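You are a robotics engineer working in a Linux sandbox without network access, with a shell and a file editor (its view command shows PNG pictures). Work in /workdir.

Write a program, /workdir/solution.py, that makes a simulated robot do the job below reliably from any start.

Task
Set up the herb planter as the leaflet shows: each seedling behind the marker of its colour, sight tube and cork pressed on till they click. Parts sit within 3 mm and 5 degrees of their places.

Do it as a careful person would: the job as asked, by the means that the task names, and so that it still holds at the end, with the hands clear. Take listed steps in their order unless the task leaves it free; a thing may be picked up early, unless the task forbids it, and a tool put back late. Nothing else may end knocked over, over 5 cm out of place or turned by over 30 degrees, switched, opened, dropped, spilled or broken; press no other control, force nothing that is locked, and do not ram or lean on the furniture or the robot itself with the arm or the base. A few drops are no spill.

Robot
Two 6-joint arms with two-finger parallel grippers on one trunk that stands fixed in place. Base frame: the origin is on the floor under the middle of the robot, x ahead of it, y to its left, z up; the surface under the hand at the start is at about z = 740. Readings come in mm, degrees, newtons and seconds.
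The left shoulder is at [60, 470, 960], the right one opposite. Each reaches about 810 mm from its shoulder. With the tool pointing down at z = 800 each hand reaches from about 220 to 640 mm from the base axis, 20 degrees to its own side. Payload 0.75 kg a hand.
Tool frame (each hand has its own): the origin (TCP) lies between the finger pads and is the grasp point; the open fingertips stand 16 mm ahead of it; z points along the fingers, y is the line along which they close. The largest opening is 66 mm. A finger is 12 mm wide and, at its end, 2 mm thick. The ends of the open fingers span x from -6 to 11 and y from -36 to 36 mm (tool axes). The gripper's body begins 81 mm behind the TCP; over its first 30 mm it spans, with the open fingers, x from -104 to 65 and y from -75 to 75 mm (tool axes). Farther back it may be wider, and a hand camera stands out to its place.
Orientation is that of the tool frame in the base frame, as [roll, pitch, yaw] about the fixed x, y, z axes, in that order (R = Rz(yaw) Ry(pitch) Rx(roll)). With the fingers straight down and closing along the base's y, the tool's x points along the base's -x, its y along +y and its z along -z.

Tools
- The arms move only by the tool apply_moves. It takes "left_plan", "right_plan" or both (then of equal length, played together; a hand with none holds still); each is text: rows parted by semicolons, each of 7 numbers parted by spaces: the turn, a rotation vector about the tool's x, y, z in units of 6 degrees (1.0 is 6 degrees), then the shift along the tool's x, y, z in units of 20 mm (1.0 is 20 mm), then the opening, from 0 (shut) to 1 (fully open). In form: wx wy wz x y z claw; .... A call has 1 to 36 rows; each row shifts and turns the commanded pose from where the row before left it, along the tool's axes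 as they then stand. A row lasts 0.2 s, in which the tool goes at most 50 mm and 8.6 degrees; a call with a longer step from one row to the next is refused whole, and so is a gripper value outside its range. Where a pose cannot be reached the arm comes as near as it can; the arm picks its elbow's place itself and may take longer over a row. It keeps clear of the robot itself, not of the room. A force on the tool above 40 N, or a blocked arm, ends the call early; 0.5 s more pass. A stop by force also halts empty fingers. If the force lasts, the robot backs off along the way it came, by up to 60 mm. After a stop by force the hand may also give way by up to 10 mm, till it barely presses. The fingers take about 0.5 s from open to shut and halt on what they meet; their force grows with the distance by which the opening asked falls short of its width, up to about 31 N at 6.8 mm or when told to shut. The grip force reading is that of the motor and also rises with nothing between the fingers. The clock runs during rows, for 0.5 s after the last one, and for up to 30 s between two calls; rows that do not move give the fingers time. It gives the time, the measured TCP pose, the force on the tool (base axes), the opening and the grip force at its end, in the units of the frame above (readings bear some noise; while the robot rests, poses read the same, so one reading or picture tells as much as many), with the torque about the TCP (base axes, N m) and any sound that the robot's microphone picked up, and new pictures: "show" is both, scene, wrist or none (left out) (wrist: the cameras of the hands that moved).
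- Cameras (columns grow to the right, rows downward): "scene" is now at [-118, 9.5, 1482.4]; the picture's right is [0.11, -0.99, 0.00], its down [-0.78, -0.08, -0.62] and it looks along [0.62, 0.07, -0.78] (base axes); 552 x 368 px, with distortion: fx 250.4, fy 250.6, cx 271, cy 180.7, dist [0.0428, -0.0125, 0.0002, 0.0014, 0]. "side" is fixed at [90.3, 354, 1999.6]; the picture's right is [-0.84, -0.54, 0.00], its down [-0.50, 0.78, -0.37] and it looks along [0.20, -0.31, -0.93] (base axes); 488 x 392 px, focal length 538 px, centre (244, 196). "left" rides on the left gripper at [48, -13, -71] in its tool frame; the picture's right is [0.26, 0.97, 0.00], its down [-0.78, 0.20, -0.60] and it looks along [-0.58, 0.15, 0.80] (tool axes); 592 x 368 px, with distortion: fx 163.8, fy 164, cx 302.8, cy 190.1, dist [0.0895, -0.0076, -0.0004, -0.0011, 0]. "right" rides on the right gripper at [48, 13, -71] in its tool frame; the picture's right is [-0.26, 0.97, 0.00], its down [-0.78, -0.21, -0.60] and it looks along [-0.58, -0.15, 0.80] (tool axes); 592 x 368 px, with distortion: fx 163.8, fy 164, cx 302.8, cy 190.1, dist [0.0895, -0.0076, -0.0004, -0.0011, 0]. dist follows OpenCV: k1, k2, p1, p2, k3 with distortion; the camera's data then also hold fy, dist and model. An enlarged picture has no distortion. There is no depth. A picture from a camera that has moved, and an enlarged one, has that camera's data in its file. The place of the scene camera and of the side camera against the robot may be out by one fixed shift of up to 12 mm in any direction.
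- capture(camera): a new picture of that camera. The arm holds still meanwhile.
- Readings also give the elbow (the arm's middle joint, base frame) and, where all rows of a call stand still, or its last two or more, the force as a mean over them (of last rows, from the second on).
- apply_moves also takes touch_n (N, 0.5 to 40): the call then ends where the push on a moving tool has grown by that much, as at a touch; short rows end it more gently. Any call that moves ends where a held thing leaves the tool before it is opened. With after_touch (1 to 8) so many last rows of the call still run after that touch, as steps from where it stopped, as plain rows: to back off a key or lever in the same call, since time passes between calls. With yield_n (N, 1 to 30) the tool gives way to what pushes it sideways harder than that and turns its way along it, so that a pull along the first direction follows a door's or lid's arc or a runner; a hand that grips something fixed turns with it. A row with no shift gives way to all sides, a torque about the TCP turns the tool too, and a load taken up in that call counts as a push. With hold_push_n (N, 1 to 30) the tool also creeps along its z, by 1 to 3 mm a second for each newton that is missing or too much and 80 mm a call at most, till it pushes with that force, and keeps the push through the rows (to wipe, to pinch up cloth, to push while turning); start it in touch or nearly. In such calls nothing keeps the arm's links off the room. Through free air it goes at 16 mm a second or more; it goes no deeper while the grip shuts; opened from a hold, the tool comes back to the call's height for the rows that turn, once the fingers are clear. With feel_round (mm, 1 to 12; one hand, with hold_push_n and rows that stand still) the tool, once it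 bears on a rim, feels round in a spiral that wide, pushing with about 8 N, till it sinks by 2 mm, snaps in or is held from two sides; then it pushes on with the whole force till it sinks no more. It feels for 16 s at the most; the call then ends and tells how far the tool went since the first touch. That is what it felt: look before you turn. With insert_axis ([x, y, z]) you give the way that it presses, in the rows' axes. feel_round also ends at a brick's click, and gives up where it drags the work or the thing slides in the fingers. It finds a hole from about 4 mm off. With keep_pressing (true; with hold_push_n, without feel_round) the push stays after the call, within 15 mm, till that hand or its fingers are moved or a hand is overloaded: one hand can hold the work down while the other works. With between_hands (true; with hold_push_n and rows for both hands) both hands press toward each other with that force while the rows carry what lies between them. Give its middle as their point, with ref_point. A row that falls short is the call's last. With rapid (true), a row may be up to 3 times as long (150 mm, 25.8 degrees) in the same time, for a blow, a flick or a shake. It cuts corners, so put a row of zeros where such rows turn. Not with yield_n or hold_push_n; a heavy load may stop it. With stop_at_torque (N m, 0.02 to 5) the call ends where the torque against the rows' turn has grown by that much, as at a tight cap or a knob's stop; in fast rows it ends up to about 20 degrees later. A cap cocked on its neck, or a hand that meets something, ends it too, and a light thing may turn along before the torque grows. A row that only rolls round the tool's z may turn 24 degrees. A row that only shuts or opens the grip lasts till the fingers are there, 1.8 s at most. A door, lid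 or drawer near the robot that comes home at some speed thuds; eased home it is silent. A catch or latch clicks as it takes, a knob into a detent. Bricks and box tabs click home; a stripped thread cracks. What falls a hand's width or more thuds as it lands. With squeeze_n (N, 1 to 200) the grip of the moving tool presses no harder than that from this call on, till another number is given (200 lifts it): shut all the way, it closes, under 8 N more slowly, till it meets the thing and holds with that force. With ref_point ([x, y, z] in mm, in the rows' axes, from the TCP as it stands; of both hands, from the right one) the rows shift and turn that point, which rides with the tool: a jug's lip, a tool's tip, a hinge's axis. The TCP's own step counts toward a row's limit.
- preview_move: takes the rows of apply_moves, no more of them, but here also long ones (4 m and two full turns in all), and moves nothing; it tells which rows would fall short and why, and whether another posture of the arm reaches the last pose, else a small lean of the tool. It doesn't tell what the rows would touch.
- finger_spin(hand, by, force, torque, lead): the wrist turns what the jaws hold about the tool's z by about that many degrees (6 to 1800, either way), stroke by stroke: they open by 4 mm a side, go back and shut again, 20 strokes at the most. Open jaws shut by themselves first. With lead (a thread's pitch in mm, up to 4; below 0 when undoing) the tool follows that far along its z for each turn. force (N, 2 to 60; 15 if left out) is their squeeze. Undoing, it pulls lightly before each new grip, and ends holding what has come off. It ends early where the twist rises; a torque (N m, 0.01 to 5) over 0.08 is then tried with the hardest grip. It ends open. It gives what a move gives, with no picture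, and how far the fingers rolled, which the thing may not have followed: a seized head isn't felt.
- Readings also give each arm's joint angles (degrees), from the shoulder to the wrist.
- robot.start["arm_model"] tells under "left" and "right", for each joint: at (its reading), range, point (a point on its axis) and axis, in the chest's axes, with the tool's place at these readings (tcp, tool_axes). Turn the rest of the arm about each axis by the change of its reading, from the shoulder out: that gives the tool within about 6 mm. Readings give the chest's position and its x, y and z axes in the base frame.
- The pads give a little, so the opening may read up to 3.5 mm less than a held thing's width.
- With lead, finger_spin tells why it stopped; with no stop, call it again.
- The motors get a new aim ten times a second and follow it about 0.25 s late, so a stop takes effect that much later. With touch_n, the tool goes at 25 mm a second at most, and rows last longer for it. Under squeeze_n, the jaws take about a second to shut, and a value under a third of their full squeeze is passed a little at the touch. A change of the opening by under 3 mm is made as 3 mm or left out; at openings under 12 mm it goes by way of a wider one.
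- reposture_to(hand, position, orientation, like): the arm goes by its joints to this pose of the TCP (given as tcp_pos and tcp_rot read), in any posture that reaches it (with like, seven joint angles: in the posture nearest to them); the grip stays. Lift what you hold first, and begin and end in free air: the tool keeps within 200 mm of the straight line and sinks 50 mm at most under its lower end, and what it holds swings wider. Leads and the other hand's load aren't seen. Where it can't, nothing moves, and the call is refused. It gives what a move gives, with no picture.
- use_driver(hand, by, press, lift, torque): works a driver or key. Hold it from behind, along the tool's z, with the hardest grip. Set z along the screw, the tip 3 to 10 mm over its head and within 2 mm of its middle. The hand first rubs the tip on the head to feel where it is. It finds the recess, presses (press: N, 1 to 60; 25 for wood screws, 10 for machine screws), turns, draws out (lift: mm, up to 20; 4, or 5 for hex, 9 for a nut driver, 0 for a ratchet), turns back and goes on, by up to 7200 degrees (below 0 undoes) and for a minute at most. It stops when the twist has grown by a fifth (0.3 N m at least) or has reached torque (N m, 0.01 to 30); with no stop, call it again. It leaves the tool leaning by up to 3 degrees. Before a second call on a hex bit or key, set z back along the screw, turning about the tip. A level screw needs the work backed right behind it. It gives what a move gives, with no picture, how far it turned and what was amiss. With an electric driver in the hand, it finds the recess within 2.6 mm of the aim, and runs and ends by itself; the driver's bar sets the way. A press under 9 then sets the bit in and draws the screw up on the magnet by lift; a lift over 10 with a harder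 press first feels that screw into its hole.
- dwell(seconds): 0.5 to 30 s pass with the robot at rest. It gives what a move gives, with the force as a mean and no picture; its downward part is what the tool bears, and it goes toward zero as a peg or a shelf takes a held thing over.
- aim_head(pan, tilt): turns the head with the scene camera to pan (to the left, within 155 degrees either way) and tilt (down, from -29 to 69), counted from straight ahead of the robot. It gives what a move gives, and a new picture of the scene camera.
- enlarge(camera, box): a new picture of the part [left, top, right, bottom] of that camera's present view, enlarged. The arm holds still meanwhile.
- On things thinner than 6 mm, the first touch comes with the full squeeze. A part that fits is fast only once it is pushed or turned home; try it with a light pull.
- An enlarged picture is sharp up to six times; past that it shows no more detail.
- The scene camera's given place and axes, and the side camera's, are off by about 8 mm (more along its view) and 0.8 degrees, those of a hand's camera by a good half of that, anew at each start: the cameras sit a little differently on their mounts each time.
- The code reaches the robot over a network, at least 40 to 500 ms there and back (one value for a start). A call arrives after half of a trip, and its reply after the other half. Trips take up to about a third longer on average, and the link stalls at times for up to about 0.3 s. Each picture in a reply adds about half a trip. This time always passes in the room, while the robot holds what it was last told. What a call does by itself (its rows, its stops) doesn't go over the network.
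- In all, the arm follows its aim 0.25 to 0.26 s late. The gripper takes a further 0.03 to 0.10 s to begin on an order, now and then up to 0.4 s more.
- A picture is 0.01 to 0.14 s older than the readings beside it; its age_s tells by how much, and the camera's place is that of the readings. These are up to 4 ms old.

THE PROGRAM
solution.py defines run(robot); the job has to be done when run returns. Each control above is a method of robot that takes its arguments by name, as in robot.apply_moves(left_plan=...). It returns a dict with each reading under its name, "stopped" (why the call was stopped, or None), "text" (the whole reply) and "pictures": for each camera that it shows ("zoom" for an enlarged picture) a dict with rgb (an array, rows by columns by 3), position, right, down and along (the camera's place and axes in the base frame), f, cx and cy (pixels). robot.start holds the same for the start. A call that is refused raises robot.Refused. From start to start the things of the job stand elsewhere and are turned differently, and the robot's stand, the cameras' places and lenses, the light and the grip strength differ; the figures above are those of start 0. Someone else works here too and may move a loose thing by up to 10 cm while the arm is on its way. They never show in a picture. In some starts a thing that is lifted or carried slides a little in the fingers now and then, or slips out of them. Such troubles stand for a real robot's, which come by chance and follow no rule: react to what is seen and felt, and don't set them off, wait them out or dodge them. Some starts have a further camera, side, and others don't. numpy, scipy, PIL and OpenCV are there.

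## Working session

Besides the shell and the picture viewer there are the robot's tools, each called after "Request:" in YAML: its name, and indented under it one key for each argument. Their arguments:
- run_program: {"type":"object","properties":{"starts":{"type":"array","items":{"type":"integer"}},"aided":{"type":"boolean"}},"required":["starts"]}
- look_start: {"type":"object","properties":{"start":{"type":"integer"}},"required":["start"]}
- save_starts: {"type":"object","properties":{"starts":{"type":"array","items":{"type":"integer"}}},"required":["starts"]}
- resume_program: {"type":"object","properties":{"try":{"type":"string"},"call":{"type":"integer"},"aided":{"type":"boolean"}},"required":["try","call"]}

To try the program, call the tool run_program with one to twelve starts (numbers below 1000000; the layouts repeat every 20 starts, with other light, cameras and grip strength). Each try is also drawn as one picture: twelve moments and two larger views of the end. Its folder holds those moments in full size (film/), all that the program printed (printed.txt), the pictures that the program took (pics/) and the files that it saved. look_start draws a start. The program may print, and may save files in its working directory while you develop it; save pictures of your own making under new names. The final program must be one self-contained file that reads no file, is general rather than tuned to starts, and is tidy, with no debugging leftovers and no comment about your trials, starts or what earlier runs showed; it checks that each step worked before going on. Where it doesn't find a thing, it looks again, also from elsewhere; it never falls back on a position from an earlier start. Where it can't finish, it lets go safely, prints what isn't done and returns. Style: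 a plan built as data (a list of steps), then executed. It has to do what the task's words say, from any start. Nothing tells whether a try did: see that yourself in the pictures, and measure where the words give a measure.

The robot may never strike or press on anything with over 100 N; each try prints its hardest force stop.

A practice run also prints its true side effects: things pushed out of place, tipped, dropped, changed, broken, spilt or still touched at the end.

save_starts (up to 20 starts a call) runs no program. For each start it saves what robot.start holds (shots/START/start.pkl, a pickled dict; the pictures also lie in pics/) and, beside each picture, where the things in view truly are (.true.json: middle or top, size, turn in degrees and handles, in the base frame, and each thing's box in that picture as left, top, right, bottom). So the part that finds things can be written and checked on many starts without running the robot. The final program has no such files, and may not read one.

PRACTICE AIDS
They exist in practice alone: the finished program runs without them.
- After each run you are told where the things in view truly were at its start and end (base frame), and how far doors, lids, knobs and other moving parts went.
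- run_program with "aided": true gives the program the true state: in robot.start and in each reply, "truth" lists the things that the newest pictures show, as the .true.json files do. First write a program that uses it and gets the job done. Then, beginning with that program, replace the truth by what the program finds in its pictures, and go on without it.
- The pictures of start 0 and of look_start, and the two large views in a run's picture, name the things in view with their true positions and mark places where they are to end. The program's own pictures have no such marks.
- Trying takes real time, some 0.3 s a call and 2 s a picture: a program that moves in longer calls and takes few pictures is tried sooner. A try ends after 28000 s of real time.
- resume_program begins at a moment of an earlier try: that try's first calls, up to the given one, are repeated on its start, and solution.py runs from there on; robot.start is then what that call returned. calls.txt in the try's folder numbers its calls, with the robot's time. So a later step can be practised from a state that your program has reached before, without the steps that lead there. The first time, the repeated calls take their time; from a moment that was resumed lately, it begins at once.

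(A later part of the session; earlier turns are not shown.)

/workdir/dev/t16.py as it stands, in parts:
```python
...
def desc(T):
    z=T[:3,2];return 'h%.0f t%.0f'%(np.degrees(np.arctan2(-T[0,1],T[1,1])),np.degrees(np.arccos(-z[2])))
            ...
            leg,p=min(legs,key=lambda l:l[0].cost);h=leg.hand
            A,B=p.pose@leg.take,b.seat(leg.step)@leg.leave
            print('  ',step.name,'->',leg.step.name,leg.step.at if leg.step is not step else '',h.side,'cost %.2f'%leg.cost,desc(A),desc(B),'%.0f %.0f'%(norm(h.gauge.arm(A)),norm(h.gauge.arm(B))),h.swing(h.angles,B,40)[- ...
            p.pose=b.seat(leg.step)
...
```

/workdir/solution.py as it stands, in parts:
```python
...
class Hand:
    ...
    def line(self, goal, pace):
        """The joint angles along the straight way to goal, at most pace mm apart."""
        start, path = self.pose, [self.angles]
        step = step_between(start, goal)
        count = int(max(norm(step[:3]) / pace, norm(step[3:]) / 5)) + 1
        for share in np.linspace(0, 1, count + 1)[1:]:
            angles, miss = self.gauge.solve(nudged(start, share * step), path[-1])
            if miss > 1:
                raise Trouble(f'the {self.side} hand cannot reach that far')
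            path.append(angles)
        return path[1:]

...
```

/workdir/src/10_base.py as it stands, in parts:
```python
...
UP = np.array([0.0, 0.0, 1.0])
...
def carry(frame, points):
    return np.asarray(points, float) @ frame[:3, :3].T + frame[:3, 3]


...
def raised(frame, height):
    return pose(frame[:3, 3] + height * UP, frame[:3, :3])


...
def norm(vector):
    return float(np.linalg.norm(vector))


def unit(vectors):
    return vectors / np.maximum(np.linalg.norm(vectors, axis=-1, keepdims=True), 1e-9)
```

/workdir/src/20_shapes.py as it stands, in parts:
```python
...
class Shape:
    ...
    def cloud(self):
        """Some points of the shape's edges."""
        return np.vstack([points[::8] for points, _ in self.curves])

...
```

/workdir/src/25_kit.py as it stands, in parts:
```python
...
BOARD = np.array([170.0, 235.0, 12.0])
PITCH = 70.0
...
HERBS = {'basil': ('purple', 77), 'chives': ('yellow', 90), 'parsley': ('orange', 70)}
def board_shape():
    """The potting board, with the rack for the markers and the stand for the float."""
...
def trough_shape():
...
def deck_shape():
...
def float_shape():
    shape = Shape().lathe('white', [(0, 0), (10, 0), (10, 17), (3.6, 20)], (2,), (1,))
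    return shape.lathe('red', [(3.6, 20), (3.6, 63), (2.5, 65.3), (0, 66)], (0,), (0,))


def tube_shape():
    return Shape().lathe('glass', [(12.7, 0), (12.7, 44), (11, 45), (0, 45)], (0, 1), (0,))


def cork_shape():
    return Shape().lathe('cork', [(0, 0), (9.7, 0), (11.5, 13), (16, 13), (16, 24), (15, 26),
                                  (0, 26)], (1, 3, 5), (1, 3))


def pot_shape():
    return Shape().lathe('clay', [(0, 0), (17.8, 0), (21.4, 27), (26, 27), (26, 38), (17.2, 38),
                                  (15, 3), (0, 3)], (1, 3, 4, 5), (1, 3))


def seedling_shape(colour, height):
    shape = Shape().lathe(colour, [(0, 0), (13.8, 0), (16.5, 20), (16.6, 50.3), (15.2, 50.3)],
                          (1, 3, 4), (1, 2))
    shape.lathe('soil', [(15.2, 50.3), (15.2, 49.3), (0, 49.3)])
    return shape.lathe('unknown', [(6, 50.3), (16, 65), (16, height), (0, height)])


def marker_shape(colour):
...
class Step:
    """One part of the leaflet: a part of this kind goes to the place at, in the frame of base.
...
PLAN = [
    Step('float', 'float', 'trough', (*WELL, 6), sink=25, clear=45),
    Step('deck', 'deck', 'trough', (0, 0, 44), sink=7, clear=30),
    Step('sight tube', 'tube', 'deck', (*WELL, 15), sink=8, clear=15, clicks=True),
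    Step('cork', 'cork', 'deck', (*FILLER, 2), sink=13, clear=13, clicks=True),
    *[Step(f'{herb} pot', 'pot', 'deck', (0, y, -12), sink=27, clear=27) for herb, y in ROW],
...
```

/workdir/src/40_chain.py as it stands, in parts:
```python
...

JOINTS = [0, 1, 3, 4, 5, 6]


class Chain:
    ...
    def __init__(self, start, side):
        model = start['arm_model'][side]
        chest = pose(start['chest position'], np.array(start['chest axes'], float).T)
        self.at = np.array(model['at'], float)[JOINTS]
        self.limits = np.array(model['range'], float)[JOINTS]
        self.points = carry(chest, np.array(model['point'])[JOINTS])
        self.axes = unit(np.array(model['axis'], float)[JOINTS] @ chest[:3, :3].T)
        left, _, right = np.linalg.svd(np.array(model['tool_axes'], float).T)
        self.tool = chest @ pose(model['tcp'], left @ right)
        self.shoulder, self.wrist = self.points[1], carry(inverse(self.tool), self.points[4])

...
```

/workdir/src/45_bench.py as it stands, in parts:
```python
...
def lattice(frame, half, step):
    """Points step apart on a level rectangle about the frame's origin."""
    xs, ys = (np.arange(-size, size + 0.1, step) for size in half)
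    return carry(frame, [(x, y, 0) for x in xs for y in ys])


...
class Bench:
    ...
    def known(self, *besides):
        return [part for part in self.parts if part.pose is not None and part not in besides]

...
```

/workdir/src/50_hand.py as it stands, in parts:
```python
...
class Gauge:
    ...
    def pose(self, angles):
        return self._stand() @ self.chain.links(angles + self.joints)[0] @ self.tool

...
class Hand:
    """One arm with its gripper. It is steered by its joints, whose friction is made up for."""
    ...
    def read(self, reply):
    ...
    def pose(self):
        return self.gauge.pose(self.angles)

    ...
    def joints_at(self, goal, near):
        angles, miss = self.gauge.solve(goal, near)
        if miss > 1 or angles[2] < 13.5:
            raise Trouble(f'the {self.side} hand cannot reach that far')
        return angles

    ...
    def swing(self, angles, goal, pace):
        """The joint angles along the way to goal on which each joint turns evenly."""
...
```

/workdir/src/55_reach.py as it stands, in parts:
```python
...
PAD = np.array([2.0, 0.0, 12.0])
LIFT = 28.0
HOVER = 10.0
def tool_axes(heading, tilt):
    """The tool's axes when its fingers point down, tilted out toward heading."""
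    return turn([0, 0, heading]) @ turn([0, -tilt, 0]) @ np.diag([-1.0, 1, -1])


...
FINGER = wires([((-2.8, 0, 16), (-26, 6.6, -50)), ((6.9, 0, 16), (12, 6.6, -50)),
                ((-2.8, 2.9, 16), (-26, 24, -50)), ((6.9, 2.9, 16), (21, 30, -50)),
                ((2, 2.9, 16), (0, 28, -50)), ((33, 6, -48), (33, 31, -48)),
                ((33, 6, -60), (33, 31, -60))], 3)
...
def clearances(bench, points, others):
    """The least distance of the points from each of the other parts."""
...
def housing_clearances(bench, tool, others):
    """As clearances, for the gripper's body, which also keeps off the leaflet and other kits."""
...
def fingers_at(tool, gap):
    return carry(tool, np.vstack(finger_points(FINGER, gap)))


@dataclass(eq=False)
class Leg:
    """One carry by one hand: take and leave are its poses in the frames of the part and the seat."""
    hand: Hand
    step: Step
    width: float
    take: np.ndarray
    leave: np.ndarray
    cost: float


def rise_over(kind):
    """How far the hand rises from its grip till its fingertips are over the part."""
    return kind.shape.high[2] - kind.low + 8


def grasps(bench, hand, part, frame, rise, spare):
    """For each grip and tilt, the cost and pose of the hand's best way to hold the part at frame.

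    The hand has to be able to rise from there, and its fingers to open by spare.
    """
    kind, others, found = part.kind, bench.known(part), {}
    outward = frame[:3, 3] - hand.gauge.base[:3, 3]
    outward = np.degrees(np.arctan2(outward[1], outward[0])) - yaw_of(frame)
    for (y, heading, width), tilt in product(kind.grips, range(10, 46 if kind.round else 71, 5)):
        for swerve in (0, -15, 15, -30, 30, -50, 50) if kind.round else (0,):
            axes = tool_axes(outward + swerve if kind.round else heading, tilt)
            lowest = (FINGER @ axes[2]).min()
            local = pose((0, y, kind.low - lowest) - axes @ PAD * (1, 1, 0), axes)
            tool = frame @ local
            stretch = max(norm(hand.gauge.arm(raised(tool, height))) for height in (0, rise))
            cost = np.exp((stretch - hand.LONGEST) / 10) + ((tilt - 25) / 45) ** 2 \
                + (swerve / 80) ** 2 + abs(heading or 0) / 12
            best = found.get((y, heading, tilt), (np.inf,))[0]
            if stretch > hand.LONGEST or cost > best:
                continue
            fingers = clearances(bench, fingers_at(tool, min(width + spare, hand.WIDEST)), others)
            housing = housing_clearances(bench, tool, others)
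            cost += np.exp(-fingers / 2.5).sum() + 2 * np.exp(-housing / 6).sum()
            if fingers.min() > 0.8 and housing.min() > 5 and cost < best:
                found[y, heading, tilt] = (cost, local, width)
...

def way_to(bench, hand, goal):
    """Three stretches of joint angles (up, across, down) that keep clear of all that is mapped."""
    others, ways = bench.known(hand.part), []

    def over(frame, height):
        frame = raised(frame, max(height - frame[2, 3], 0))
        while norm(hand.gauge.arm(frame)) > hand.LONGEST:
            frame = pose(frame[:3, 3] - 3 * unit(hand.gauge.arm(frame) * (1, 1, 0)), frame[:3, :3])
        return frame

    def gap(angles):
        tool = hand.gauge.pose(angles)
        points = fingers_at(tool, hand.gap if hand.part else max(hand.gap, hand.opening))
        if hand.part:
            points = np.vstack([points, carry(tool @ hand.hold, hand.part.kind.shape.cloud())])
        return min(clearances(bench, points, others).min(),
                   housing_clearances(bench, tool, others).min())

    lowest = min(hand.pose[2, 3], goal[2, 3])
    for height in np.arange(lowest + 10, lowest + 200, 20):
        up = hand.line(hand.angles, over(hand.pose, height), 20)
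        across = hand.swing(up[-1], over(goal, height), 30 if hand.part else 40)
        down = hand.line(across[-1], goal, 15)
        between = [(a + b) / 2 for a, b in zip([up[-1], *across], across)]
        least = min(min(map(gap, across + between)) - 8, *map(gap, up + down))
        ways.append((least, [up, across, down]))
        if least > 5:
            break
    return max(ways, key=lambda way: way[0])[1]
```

```bash
cd /workdir && python3 - <<'E'
p='src/55_reach.py';s=open(p).read()
a=s.index("@dataclass(eq=False)\nclass Leg");b=s.index("def way_to")
new='''@dataclass(eq=False)
class Leg:
    """One carry of a part by one hand. grip is the tool's pose in the frame of the part."""
    hand: Hand
    part: Part
    step: Step
    grip: np.ndarray
    width: float
    cost: float


def rise_over(kind):
    """How far the hand rises from its grip till its fingertips are over the part."""
    return kind.shape.high[2] - kind.low + 8


def grips_of(kind):
    """Each way to hold a kind of part: the tool's pose on it, its width there and a cost."""
    for y, headings, width in kind.grips:
        for heading, tilt in product(headings, range(10, kind.tilt + 1, 5)):
            axes = tool_axes(heading, tilt)
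            place = (0, y, kind.low - (FINGER @ axes[2]).min()) - axes @ PAD * (1, 1, 0)
            awry = 0 if kind.round else abs(heading) / 12 + abs(y) / 200
            yield pose(place, axes), width, ((tilt - 20) / 45) ** 2 + awry


def posture_cost(hand, tool, rise):
    """Grows as the arm nears its full length, the wrist gets straight or the hand turns aside."""
    arm = hand.gauge.arm(tool)
    stretch = max(norm(arm), norm(hand.gauge.arm(raised(tool, rise))))
    if stretch > hand.LONGEST:
        return np.inf
    outward = unit(arm * (1, 1, 0))
    slope = np.arccos(norm(arm) / (hand.LONGEST + 8)) - np.arcsin(arm[2] / norm(arm))
    bend = np.degrees(np.arccos(tool[:3, 2] @ (np.cos(slope) * outward - np.sin(slope) * UP)))
    aside = np.degrees(np.arccos(np.clip(tool[:3, 1] @ np.cross(UP, outward), -1, 1)))
    return np.exp((stretch - hand.LONGEST) / 10) + np.exp((18 - bend) / 6) + (aside / 80) ** 2


def crowding_cost(bench, part, tool, gap):
    """Grows as the fingers, open by gap, or the gripper's body come near other things."""
    others = bench.known(part)
    fingers = clearances(bench, fingers_at(tool, min(gap, Hand.WIDEST)), others)
    housing = housing_clearances(bench, tool, others)
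    if fingers.min() < 0.8 or housing.min() < 5:
        return np.inf
    return np.exp(-fingers / 2.5).sum() + 2 * np.exp(-housing / 6).sum()


def best_leg(bench, hands, part, frame, step):
    """The cheapest way for one hand to bring the part from frame to the step's place, if any."""
    seat, rise, legs, best = bench.seat(step), rise_over(part.kind), [], None
    for hand, (grip, width, cost) in product(hands, grips_of(part.kind)):
        cost += posture_cost(hand, frame @ grip, max(rise, LIFT)) + (1 + 2 * step.clicks) \\
            * posture_cost(hand, seat @ grip, max(rise, step.clear + HOVER))
        legs.append(Leg(hand, part, step, grip, width, cost))
    for leg in sorted(legs, key=lambda leg: leg.cost):
        if leg.cost >= (best.cost if best else 30):
            break
        leg.cost += crowding_cost(bench, part, frame @ leg.grip, leg.width + 14) \\
            + crowding_cost(bench, part, seat @ leg.grip, leg.width + 8)
        if leg.cost < (best.cost if best else 30):
            best = leg
    return best


def stops(bench, part):
    """Steps to places where the part could wait: free sockets, or free spots on the board."""
    if part.kind.sockets:
        places = [replace(step, name='stop') for step in PLAN
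                  if step.base == 'trough' and KINDS[step.kind].sockets == part.kind.sockets]
    else:
        spots = sorted(lattice(np.eye(4), BOARD[:2] - 35, 45), key=norm)
        places = [Step('stop', part.name, 'board', tuple(spot), 0, 5) for spot in spots]
    others = bench.known(part, bench.board, *[bench.trough] * bool(part.kind.sockets))
    return [step for step in places if clearances(
        bench, carry(bench.seat(step), part.kind.shape.cloud()), others)[:-1].min(initial=30) > 12]


def first_leg(bench, hands, part, step):
    """The next carry toward the step's place: straight there, or to a stop between the hands."""
    routes = [best_leg(bench, hands, part, part.pose, step)]
    for stop in stops(bench, part)[:14] if not routes[0] or routes[0].cost > 6 else ():
        second = best_leg(bench, hands, part, bench.seat(stop), step)
        first = second and best_leg(bench, hands, part, part.pose, stop)
        routes.append(first and replace(first, cost=first.cost + second.cost + 2))
    return min(filter(None, routes), key=lambda leg: leg.cost, default=None)


'''
open(p,'w').write(s[:a]+new+s[b:])
p='src/25_kit.py';s=open(p).read()
a=s.index("@dataclass(eq=False)\nclass Kind");b=s.index("@dataclass(eq=False)\nclass Step")
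new='''ANY_WAY = tuple(range(-90, 91, 10))


@dataclass(eq=False)
class Kind:
    """A sort of part and how to hold it.

    The fingertips reach down to the height low, and lean by tilt at the most. Each grip is (y,
    headings, width): where along the part, how the hand may be turned and how wide the part is.
    """
    shape: Shape
    low: float = 0.0
    grips: tuple = ()
    squeeze: float = 14.0
    tilt: int = 45
    sockets: tuple = ()
    colour: str = None

    @property
    def round(self):
        return bool(self.grips) and self.grips[0][1] is ANY_WAY


KINDS = {
    'trough': Kind(trough_shape()),
    'board': Kind(board_shape()),
    'deck': Kind(deck_shape(), 8.5, ((PITCH / 2, (0,), 28), (-PITCH / 2, (0,), 28),
                                     (118, (0,), 54), (-118, (0,), 54)), 200, 30),
    'pot': Kind(pot_shape(), 29.5, ((0, ANY_WAY, 52),)),
    **{f'{herb} seedling': Kind(seedling_shape(colour, height), 38.5, ((0, ANY_WAY, 33),),
                                colour=colour) for herb, (colour, height) in HERBS.items()},
    **{f'{herb} marker': Kind(marker_shape(colour), 37, ((0, (0, 5, -5), 36),), tilt=70,
                              sockets=((-40, -205), (30, -205), (100, -205)), colour=colour)
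       for herb, (colour, _) in HERBS.items()},
    'float': Kind(float_shape(), 50, ((0, ANY_WAY, 7),), sockets=((-40, 200),)),
    'tube': Kind(tube_shape(), 22, ((0, ANY_WAY, 26),), 200),
    'cork': Kind(cork_shape(), 16, ((0, ANY_WAY, 32),), 200),
}


'''
open(p,'w').write(s[:a]+new+s[b:])
p='src/40_chain.py';s=open(p).read()
s=s.replace("""        self.limits = np.array(model['range'], float)[JOINTS]
""","""        self.limits = np.array(model['range'], float)[JOINTS]
        self.limits[2, 0] = STRAIGHTEST
""").replace("JOINTS = [0, 1, 3, 4, 5, 6]\n","JOINTS = [0, 1, 3, 4, 5, 6]\nSTRAIGHTEST = 16.0\n")
open(p,'w').write(s)
p='src/50_hand.py';s=open(p).read()
s=s.replace("if miss > 1 or angles[2] < 13.5:","if miss > 1:")
open(p,'w').write(s)
p='dev/t16.py';s=open(p).read()
s=s.replace("p.pose@leg.take,b.seat(leg.step)@leg.leave","p.pose@leg.grip,b.seat(leg.step)@leg.grip").replace("leg.step.at if","np.array(leg.step.at) if").replace("desc(A),desc(B),","desc(A),'y%.0f'%leg.grip[1,3],").replace("h.swing(h.angles,B,40)[-1].round(),","h.swing(h.angles,A,40)[-1].round(),h.swing(h.angles,B,40)[-1].round(),")
open(p,'w').write(s)
E
cd dev && python3 t16.py
```

```text
shift (0, -100)
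   float -> float  right cost 0.61 h50 t30 y-3 553 563 [62. 52. 59. -9. 40. 17.] [47. 53. 55.  2. 42. -4.] 0.1s
   deck -> deck  right cost 1.52 h-0 t15 y35 489 567 [ 55.  42.  84. -17.  47.  65.] [ 45.  53.  53. -12.  64.  49.] 0.1s
   sight tube -> sight tube  left cost 0.58 h-40 t25 y2 518 554 [38. 46. 74.  1. 35. -3.] [46. 48. 59. -3. 48.  7.] 0.1s
   cork -> stop [-45.  70.   0.] left cost 3.30 h-50 t15 y1 499 548 [ 42.  42.  80.   3.  42. -10.] [58. 52. 62. -3. 52.  9.] 4.4s
   cork -> cork  right cost 0.85 h30 t10 y-0 512 481 [55. 44. 76. -5. 51. 28.] [28. 34. 86.  0. 50. -2.] 4.5s
   basil pot -> basil pot  right cost 0.88 h50 t25 y-2 528 542 [ 69.  48.  70. -12.  39.  27.] [43. 47. 65.  4. 44. -9.] 0.6s
   chives pot -> chives pot  right cost 0.85 h50 t15 y-1 486 532 [64. 39. 85. -5. 42. 18.] [ 38.  44.  69.   4.  53. -14.] 0.4s
   parsley pot -> parsley pot  right cost 0.91 h50 t10 y-0 431 510 [ 59.  30. 100.  -2.  40.  10.] [ 32.  39.  77.   4.  55. -20.] 0.2s
   parsley seedling -> parsley seedling  right cost 0.80 h50 t10 y-0 369 511 [ 53.  20. 116.  -1.  34.   3.] [ 32.  38.  76.   4.  57. -20.] 0.2s
   basil seedling -> basil seedling  right cost 1.70 h10 t35 y-1 260 533 [ 61.  13. 140. -84.  26. 129.] [ 51.  46.  68. -33.  44.  61.] 0.2s
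   chives seedling -> chives seedling  right cost 0.99 h40 t10 y-0 271 551 [ 35.   7. 138.   2.  25.  -6.] [39. 46. 61.  0. 63. -1.] 0.1s
   basil marker -> basil marker  right cost 1.02 h-0 t15 y0 449 564 [21. 32. 96. -9. 39. 27.] [ 51.  51.  54. -13.  66.  55.] 0.1s
   chives marker -> chives marker  right cost 0.99 h-0 t10 y0 339 525 [ 28.  16. 123.  -9.  32.  36.] [45. 42. 71. -8. 60. 48.] 0.0s
   parsley marker -> parsley marker  right cost 0.83 h-0 t10 y0 401 479 [ 24.  25. 108.  -6.  38.  28.] [39. 33. 87. -8. 52. 43.] 0.1s
shift (0, -50)
   float -> float  left cost 0.51 h-40 t15 y1 414 552 [ 45.  25. 105.  -2.  35.   7.] [42. 49. 60. -1. 57.  2.] 0.1s
   deck -> deck  right cost 1.95 h-0 t10 y-35 484 566 [ 52.  41.  85. -10.  49.  58.] [42. 52. 53. -7. 68. 45.] 0.1s
   sight tube -> sight tube  left cost 0.45 h-40 t20 y1 506 537 [34. 44. 78.  3. 39. -9.] [42. 43. 66. -1. 51.  2.] 0.1s
   cork -> stop [-45.  70.   0.] left cost 3.28 h-50 t15 y1 467 507 [ 37.  37.  90.   5.  38. -17.] [55. 44. 78. -2. 44.  6.] 4.1s
   cork -> cork  right cost 0.81 h40 t15 y-1 534 488 [58. 49. 68. -6. 49. 21.] [ 32.  35.  84.   3.  46. -10.] 4.2s
   basil pot -> basil pot  right cost 0.99 h60 t30 y-4 555 563 [70. 54. 59. -8. 38. 14.] [ 45.  53.  55.  11.  44. -21.] 0.6s
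   chives pot -> chives pot  right cost 0.85 h50 t20 y-2 514 546 [67. 44. 75. -9. 42. 23.] [ 42.  47.  63.   4.  50. -10.] 0.4s
   parsley pot -> parsley pot  right cost 0.89 h50 t10 y-0 475 538 [62. 37. 88. -3. 46. 14.] [ 37.  44.  66.   3.  60. -15.] 0.2s
   parsley seedling -> parsley seedling  right cost 0.76 h50 t10 y-0 409 539 [ 57.  26. 106.  -2.  38.   8.] [ 37.  43.  65.   3.  61. -14.] 0.2s
   basil seedling -> basil seedling  left cost 1.25 h-70 t35 y5 568 535 [69. 58. 52.  1. 36. -2.] [ 40.  46.  67.  27.  39. -47.] 0.2s
   chives seedling -> chives seedling  right cost 1.37 h50 t15 y-1 285 565 [ 41.  10. 135.   6.  21. -14.] [42. 50. 54.  2. 62. -9.] 0.2s
   basil marker -> basil marker  right cost 1.64 h-0 t30 y0 423 573 [ 30.  31. 103. -37.  24.  61.] [ 58.  55.  49. -29.  62.  69.] 0.1s
   chives marker -> chives marker  right cost 1.14 h-0 t10 y0 365 561 [ 35.  20. 117. -10.  35.  43.] [48. 50. 56. -8. 68. 51.] 0.1s
   parsley marker -> parsley marker  right cost 0.92 h-0 t10 y0 424 511 [ 30.  28. 102.  -8.  41.  35.] [43. 39. 76. -8. 58. 47.] 0.1s
shift (0, 0)
   float -> float  left cost 0.49 h-40 t10 y0 399 539 [ 40.  23. 109.   0.  39.  -0.] [38. 45. 66.  0. 59. -3.] 0.1s
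   deck -> deck  left cost 1.94 h-0 t25 y35 504 572 [ 61.  46.  79. -30.  47.  80.] [ 51.  55.  50. -22.  60.  59.] 0.1s
   sight tube -> sight tube  left cost 0.45 h-40 t15 y1 497 524 [ 29.  42.  81.   4.  43. -14.] [38. 40. 71.  1. 54. -3.] 0.1s
   cork -> stop [-45.  70.   0.] left cost 3.39 h-40 t10 y0 454 486 [34. 35. 94.  2. 41. -8.] [52. 40. 85. -3. 46. 14.] 4.2s
   cork -> cork  right cost 0.86 h40 t20 y-1 560 498 [61. 55. 56. -9. 50. 26.] [37. 38. 81.  2. 42. -4.] 4.4s
   basil pot -> basil pot  left cost 0.95 h-50 t15 y1 458 557 [62. 34. 93. -5. 38. 16.] [ 41.  49.  58.   3.  58. -10.] 0.6s
   chives pot -> chives pot  right cost 0.93 h50 t25 y-2 544 562 [ 70.  51.  63. -12.  43.  27.] [45. 52. 55.  3. 48. -6.] 0.3s
   parsley pot -> parsley pot  right cost 1.53 h70 t40 y-6 570 486 [70. 60. 51.  1. 29. -1.] [ 34.  40.  85.  48.  31. -73.] 0.2s
   parsley seedling -> parsley seedling  right cost 0.79 h50 t15 y-1 434 552 [ 61.  30. 100.  -5.  36.  14.] [ 40.  47.  60.   3.  59. -11.] 0.2s
   basil seedling -> basil seedling  left cost 0.84 h-60 t25 y3 556 527 [69. 53. 58. -5. 45. 12.] [ 39.  42.  70.  12.  44. -28.] 0.2s
   chives seedling -> chives seedling  right cost 1.63 h20 t40 y-2 260 531 [  63.   15.  140. -105.   27.  142.] [ 52.  46.  69. -37.  35.  57.] 0.2s
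   basil marker -> basil marker  right cost 3.00 h-0 t55 y0 398 584 [  41.   36.  109. -109.   35.  139.] [ 66.  65.  42. -59.  61.  91.] 0.1s
   chives marker -> chives marker  right cost 1.51 h-0 t25 y0 357 566 [ 47.  21. 119. -41.  28.  81.] [ 56.  53.  53. -23.  62.  64.] 0.1s
   parsley marker -> parsley marker  right cost 1.04 h-0 t10 y0 451 546 [35. 32. 95. -8. 45. 41.] [47. 46. 62. -8. 65. 50.] 0.1s
shift (50, -50)
   float -> float  left cost 0.75 h-40 t20 y1 432 572 [ 41.  29. 100.  -0.  31.   1.] [38. 54. 50.  1. 56. -2.] 0.1s
   deck -> deck  left cost 2.84 h-0 t25 y118 503 581 [ 54.  45.  79. -29.  44.  73.] [ 45.  58.  44. -20.  61.  52.] 0.1s
   sight tube -> sight tube  left cost 0.59 h-40 t25 y2 531 557 [ 30.  49.  69.   7.  38. -14.] [38. 49. 57.  1. 49. -2.] 0.1s
   cork -> stop [-45.  70.   0.] left cost 3.28 h-40 t15 y1 506 538 [35. 44. 78.  2. 43. -6.] [52. 50. 66. -4. 50. 14.] 4.0s
   cork -> cork  right cost 0.83 h40 t20 y-1 545 513 [54. 52. 63. -7. 46. 18.] [ 29.  40.  75.   5.  45. -14.] 4.2s
   basil pot -> basil pot  right cost 1.35 h50 t35 y-4 562 579 [ 67.  57.  55. -17.  36.  28.] [ 43.  58.  46.   6.  41. -10.] 0.5s
   chives pot -> chives pot  right cost 0.96 h50 t25 y-2 519 566 [63. 46. 73. -9. 37. 18.] [ 38.  53.  53.   7.  50. -15.] 0.3s
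   parsley pot -> parsley pot  right cost 0.95 h50 t15 y-1 482 561 [57. 38. 86. -3. 41.  9.] [ 33.  50.  56.   5.  60. -19.] 0.2s
   parsley seedling -> parsley seedling  right cost 0.88 h50 t15 y-1 420 562 [ 51.  28. 103.  -1.  34.   2.] [ 33.  49.  55.   5.  61. -19.] 0.2s
   basil seedling -> basil seedling  left cost 1.73 h-60 t40 y5 574 550 [67. 60. 49. -8. 32. 12.] [ 38.  51.  61.  26.  34. -39.] 0.1s
   chives seedling -> chives seedling  right cost 1.63 h10 t40 y-1 261 538 [  51.   15.  140. -106.   26.  142.] [ 47.  48.  66. -38.  39.  61.] 0.2s
   basil marker -> basil marker  right cost 2.43 h-0 t40 y0 439 582 [ 29.  36.  98. -63.  20.  84.] [ 56.  60.  43. -39.  58.  72.] 0.1s
   chives marker -> chives marker  right cost 1.24 h-0 t20 y0 376 569 [ 34.  23. 115. -24.  28.  54.] [ 47.  53.  51. -16.  63.  53.] 0.1s
   parsley marker -> parsley marker  right cost 0.84 h-0 t15 y0 451 534 [ 28.  32.  95. -11.  40.  35.] [ 41.  44.  67. -11.  58.  46.] 0.1s
shift (50, 0)
   float -> float  left cost 0.56 h-40 t15 y1 420 561 [ 35.  26. 104.   2.  36.  -6.] [35. 51. 56.  2. 59. -6.] 0.1s
   deck -> deck  left cost 2.27 h-0 t20 y118 475 561 [ 49.  40.  88. -23.  41.  65.] [ 40.  52.  56. -15.  58.  46.] 0.1s
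   sight tube -> sight tube  left cost 0.47 h-30 t20 y1 523 546 [27. 47. 72.  1. 41. -4.] [36. 45. 63. -2. 52.  7.] 0.1s
   cork -> stop [-45.  70.   0.] left cost 3.46 h-40 t15 y1 479 500 [ 30.  39.  87.   4.  39. -13.] [48. 43. 80. -3. 43. 10.] 4.8s
   cork -> cork  right cost 0.99 h40 t25 y-2 569 521 [ 57.  58.  51. -10.  47.  22.] [33. 43. 72.  4. 40. -9.] 4.9s
   basil pot -> basil pot  left cost 1.39 h-50 t20 y2 465 577 [57. 36. 91. -5. 33. 11.] [ 38.  55.  46.   5.  59. -14.] 0.7s
   chives pot -> chives pot  right cost 1.15 h40 t35 y-3 540 564 [ 68.  52.  65. -28.  35.  47.] [44. 54. 54. -3. 37.  6.] 0.4s
   parsley pot -> parsley pot  right cost 1.94 h70 t40 y-6 589 528 [65. 66. 38.  6. 36. -8.] [ 31.  47.  70.  42.  38. -67.] 0.1s
   parsley seedling -> parsley seedling  right cost 1.12 h50 t20 y-2 442 573 [55. 32. 97. -4. 31.  8.] [ 37.  53.  49.   5.  59. -15.] 0.2s
   basil seedling -> basil seedling  left cost 0.99 h-60 t30 y4 559 550 [64. 54. 57. -3. 39.  6.] [ 35.  48.  61.  17.  45. -35.] 0.1s
   chives seedling -> chives seedling  right cost 1.67 h20 t45 y-2 275 550 [  55.   19.  137. -121.   29.  151.] [ 49.  52.  61. -39.  33.  56.] 0.1s
   basil marker -> basil marker  right cost 4.01 h5 t55 y-1 428 593 [  35.   40.  101. -115.   27.  136.] [ 61.  68.  35. -56.  55.  82.] 0.1s
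   chives marker -> chives marker  right cost 1.69 h-0 t40 y0 358 566 [ 47.  26. 119. -80.  28. 118.] [ 55.  55.  53. -41.  54.  75.] 0.1s
   parsley marker -> parsley marker  right cost 1.00 h-0 t20 y0 461 555 [ 34.  35.  92. -18.  38.  47.] [ 46.  49.  58. -17.  59.  53.] 0.1s
shift (50, 50)
   float -> float  left cost 0.51 h-30 t15 y1 392 533 [ 31.  22. 111.  -0.  32.   1.] [31. 45. 68. -0. 53.  1.] 0.1s
   deck -> deck  left cost 1.67 h-0 t25 y35 490 569 [ 53.  43.  83. -30.  42.  73.] [ 43.  55.  51. -20.  57.  52.] 0.1s
   sight tube -> sight tube  left cost 0.45 h-30 t15 y1 519 537 [23. 45. 73.  3. 47. -9.] [31. 43. 66. -0. 56.  1.] 0.1s
   cork -> stop [  0. -20.   0.] left cost 3.55 h-30 t15 y1 454 562 [26. 36. 94.  2. 36. -6.] [48. 55. 55. -6. 56. 21.] 4.2s
   cork -> cork  right cost 0.91 h40 t25 y-2 563 550 [51. 57. 54. -7. 44. 15.] [38. 49. 61.  1. 46. -3.] 4.3s
   basil pot -> basil pot  left cost 1.03 h-50 t15 y1 442 566 [54. 32. 97. -2. 36.  5.] [ 34.  52.  53.   5.  61. -18.] 0.7s
   chives pot -> chives pot  right cost 1.66 h40 t45 y-5 562 571 [ 71.  59.  55. -43.  33.  61.] [ 47.  58.  50. -11.  27.  15.] 0.5s
   parsley pot -> parsley pot  left cost 2.06 h-60 t40 y5 255 575 [  26.   17.  142.  121.   24. -150.] [ 41.  58.  48.  20.  37. -31.] 0.2s
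   parsley seedling -> parsley seedling  right cost 1.44 h20 t35 y-2 464 562 [ 67.  38.  91. -47.  35.  83.] [ 46.  52.  55. -22.  43.  38.] 0.2s
   basil seedling -> basil seedling  left cost 0.84 h-60 t20 y2 549 554 [62. 50. 61. -1. 48.  2.] [ 32.  48.  59.  11.  56. -33.] 0.2s
   chives seedling -> chives seedling  left cost 1.76 h-60 t30 y4 577 562 [65. 59. 47. -4. 44.  7.] [ 37.  51.  55.  16.  47. -31.] 0.2s
   basil marker -> stop [-44.5 -70.   26. ] right cost 5.28 h-0 t30 y0 519 569 [ 37.  46.  73. -28.  39.  55.] [ 52.  54.  51. -28.  58.  63.] 0.4s
   basil marker -> basil marker  left cost 2.02 h-0 t50 y0 576 461 [ 59.  61.  47. -53.  55.  85.] [ 50.  39.  92. -74.  38. 108.] 0.5s
   chives marker -> chives marker  right cost 2.60 h5 t50 y-1 370 582 [ 53.  31. 116. -98.  35. 136.] [ 59.  63.  44. -52.  52.  80.] 0.1s
   parsley marker -> parsley marker  right cost 1.33 h-0 t30 y0 465 569 [ 42.  37.  91. -36.  34.  69.] [ 52.  54.  51. -28.  58.  63.] 0.1s
shift (100, 50)
   float -> float  left cost 0.60 h-30 t20 y1 418 559 [ 27.  26. 104.   2.  30.  -4.] [28. 51. 57.  1. 53. -2.] 0.1s
   deck -> deck  left cost 2.19 h-0 t20 y118 476 572 [ 40.  40.  88. -21.  38.  55.] [ 33.  55.  50. -12.  59.  37.] 0.0s
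   sight tube -> sight tube  left cost 0.51 h-30 t25 y2 531 544 [ 20.  49.  69.   7.  38. -15.] [28. 45. 64.  1. 46. -2.] 0.1s
   cork -> stop [  0. -20.   0.] left cost 4.07 h-30 t20 y1 482 579 [ 23.  40.  86.   4.  34. -10.] [45. 61. 45. -6. 55. 18.] 4.1s
   cork -> cork  right cost 1.30 h40 t35 y-3 564 557 [48. 59. 54. -8. 33. 13.] [34. 52. 57.  5. 36. -9.] 4.2s
   basil pot -> basil pot  left cost 1.87 h-50 t25 y2 438 574 [49. 33. 99.  1. 23. -2.] [ 30.  55.  49.  10.  53. -24.] 0.6s
   chives pot -> chives pot  left cost 2.16 h-10 t45 y1 350 568 [ 55.  28. 121. -97.  30. 133.] [ 45.  58.  52. -40.  38.  60.] 0.2s
   parsley pot -> parsley pot  left cost 3.17 h-40 t45 y5 269 592 [ 30.  21. 139. -17. -25.   8.] [42. 66. 36. -3. 34.  4.] 0.1s
   parsley seedling -> parsley seedling  right cost 1.75 h20 t45 y-2 465 570 [ 64.  41.  91. -69.  31. 100.] [ 44.  57.  51. -31.  34.  44.] 0.1s
   basil seedling -> basil seedling  left cost 1.14 h-60 t30 y4 540 567 [57. 50. 65.  3. 35. -5.] [ 28.  53.  53.  20.  50. -42.] 0.2s
   chives seedling -> chives seedling  left cost 2.23 h-30 t45 y4 581 549 [ 68.  64.  44. -41.  42.  62.] [ 40.  52.  61. -17.  24.  23.] 0.2s
   basil marker -> stop [-44.5 -70.   26. ] right cost 6.35 h-0 t40 y0 535 580 [ 35.  51.  67. -41.  34.  64.] [ 50.  60.  45. -38.  54.  67.] 0.5s
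   basil marker -> basil marker  left cost 2.62 h-5 t55 y1 585 477 [ 55.  65.  41. -58.  48.  81.] [ 46.  43.  87. -86.  32. 112.] 0.6sTraceback (most recent call last):
  File "/workdir/dev/t16.py", line 24, in <module>
    print('  ',step.name,'->',leg.step.name,np.array(leg.step.at) if leg.step is not step else '',h.side,'cost %.2f'%leg.cost,desc(A),'y%.0f'%leg.grip[1,3],'%.0f %.0f'%(norm(h.gauge.arm(A)),norm(h.gauge.arm(B))),h.swing(h.angles,A,40)[-1].round(),h.swing(h.angles,B,40)[-1].round(),'%.1fs'%(time.time()-t))
                                                                                                                                                                                                                                                       ~~~~~~~^^^^^^^^^^^^^^^
  File "/workdir/src/50_hand.py", line 144, in swing
    end = self.joints_at(goal, np.array([waist, 30, 70, 0, 50, 0]))
  File "/workdir/src/50_hand.py", line 129, in joints_at
    raise Trouble(f'the {self.side} hand cannot reach that far')
lib.Trouble: the right hand cannot reach that far
```

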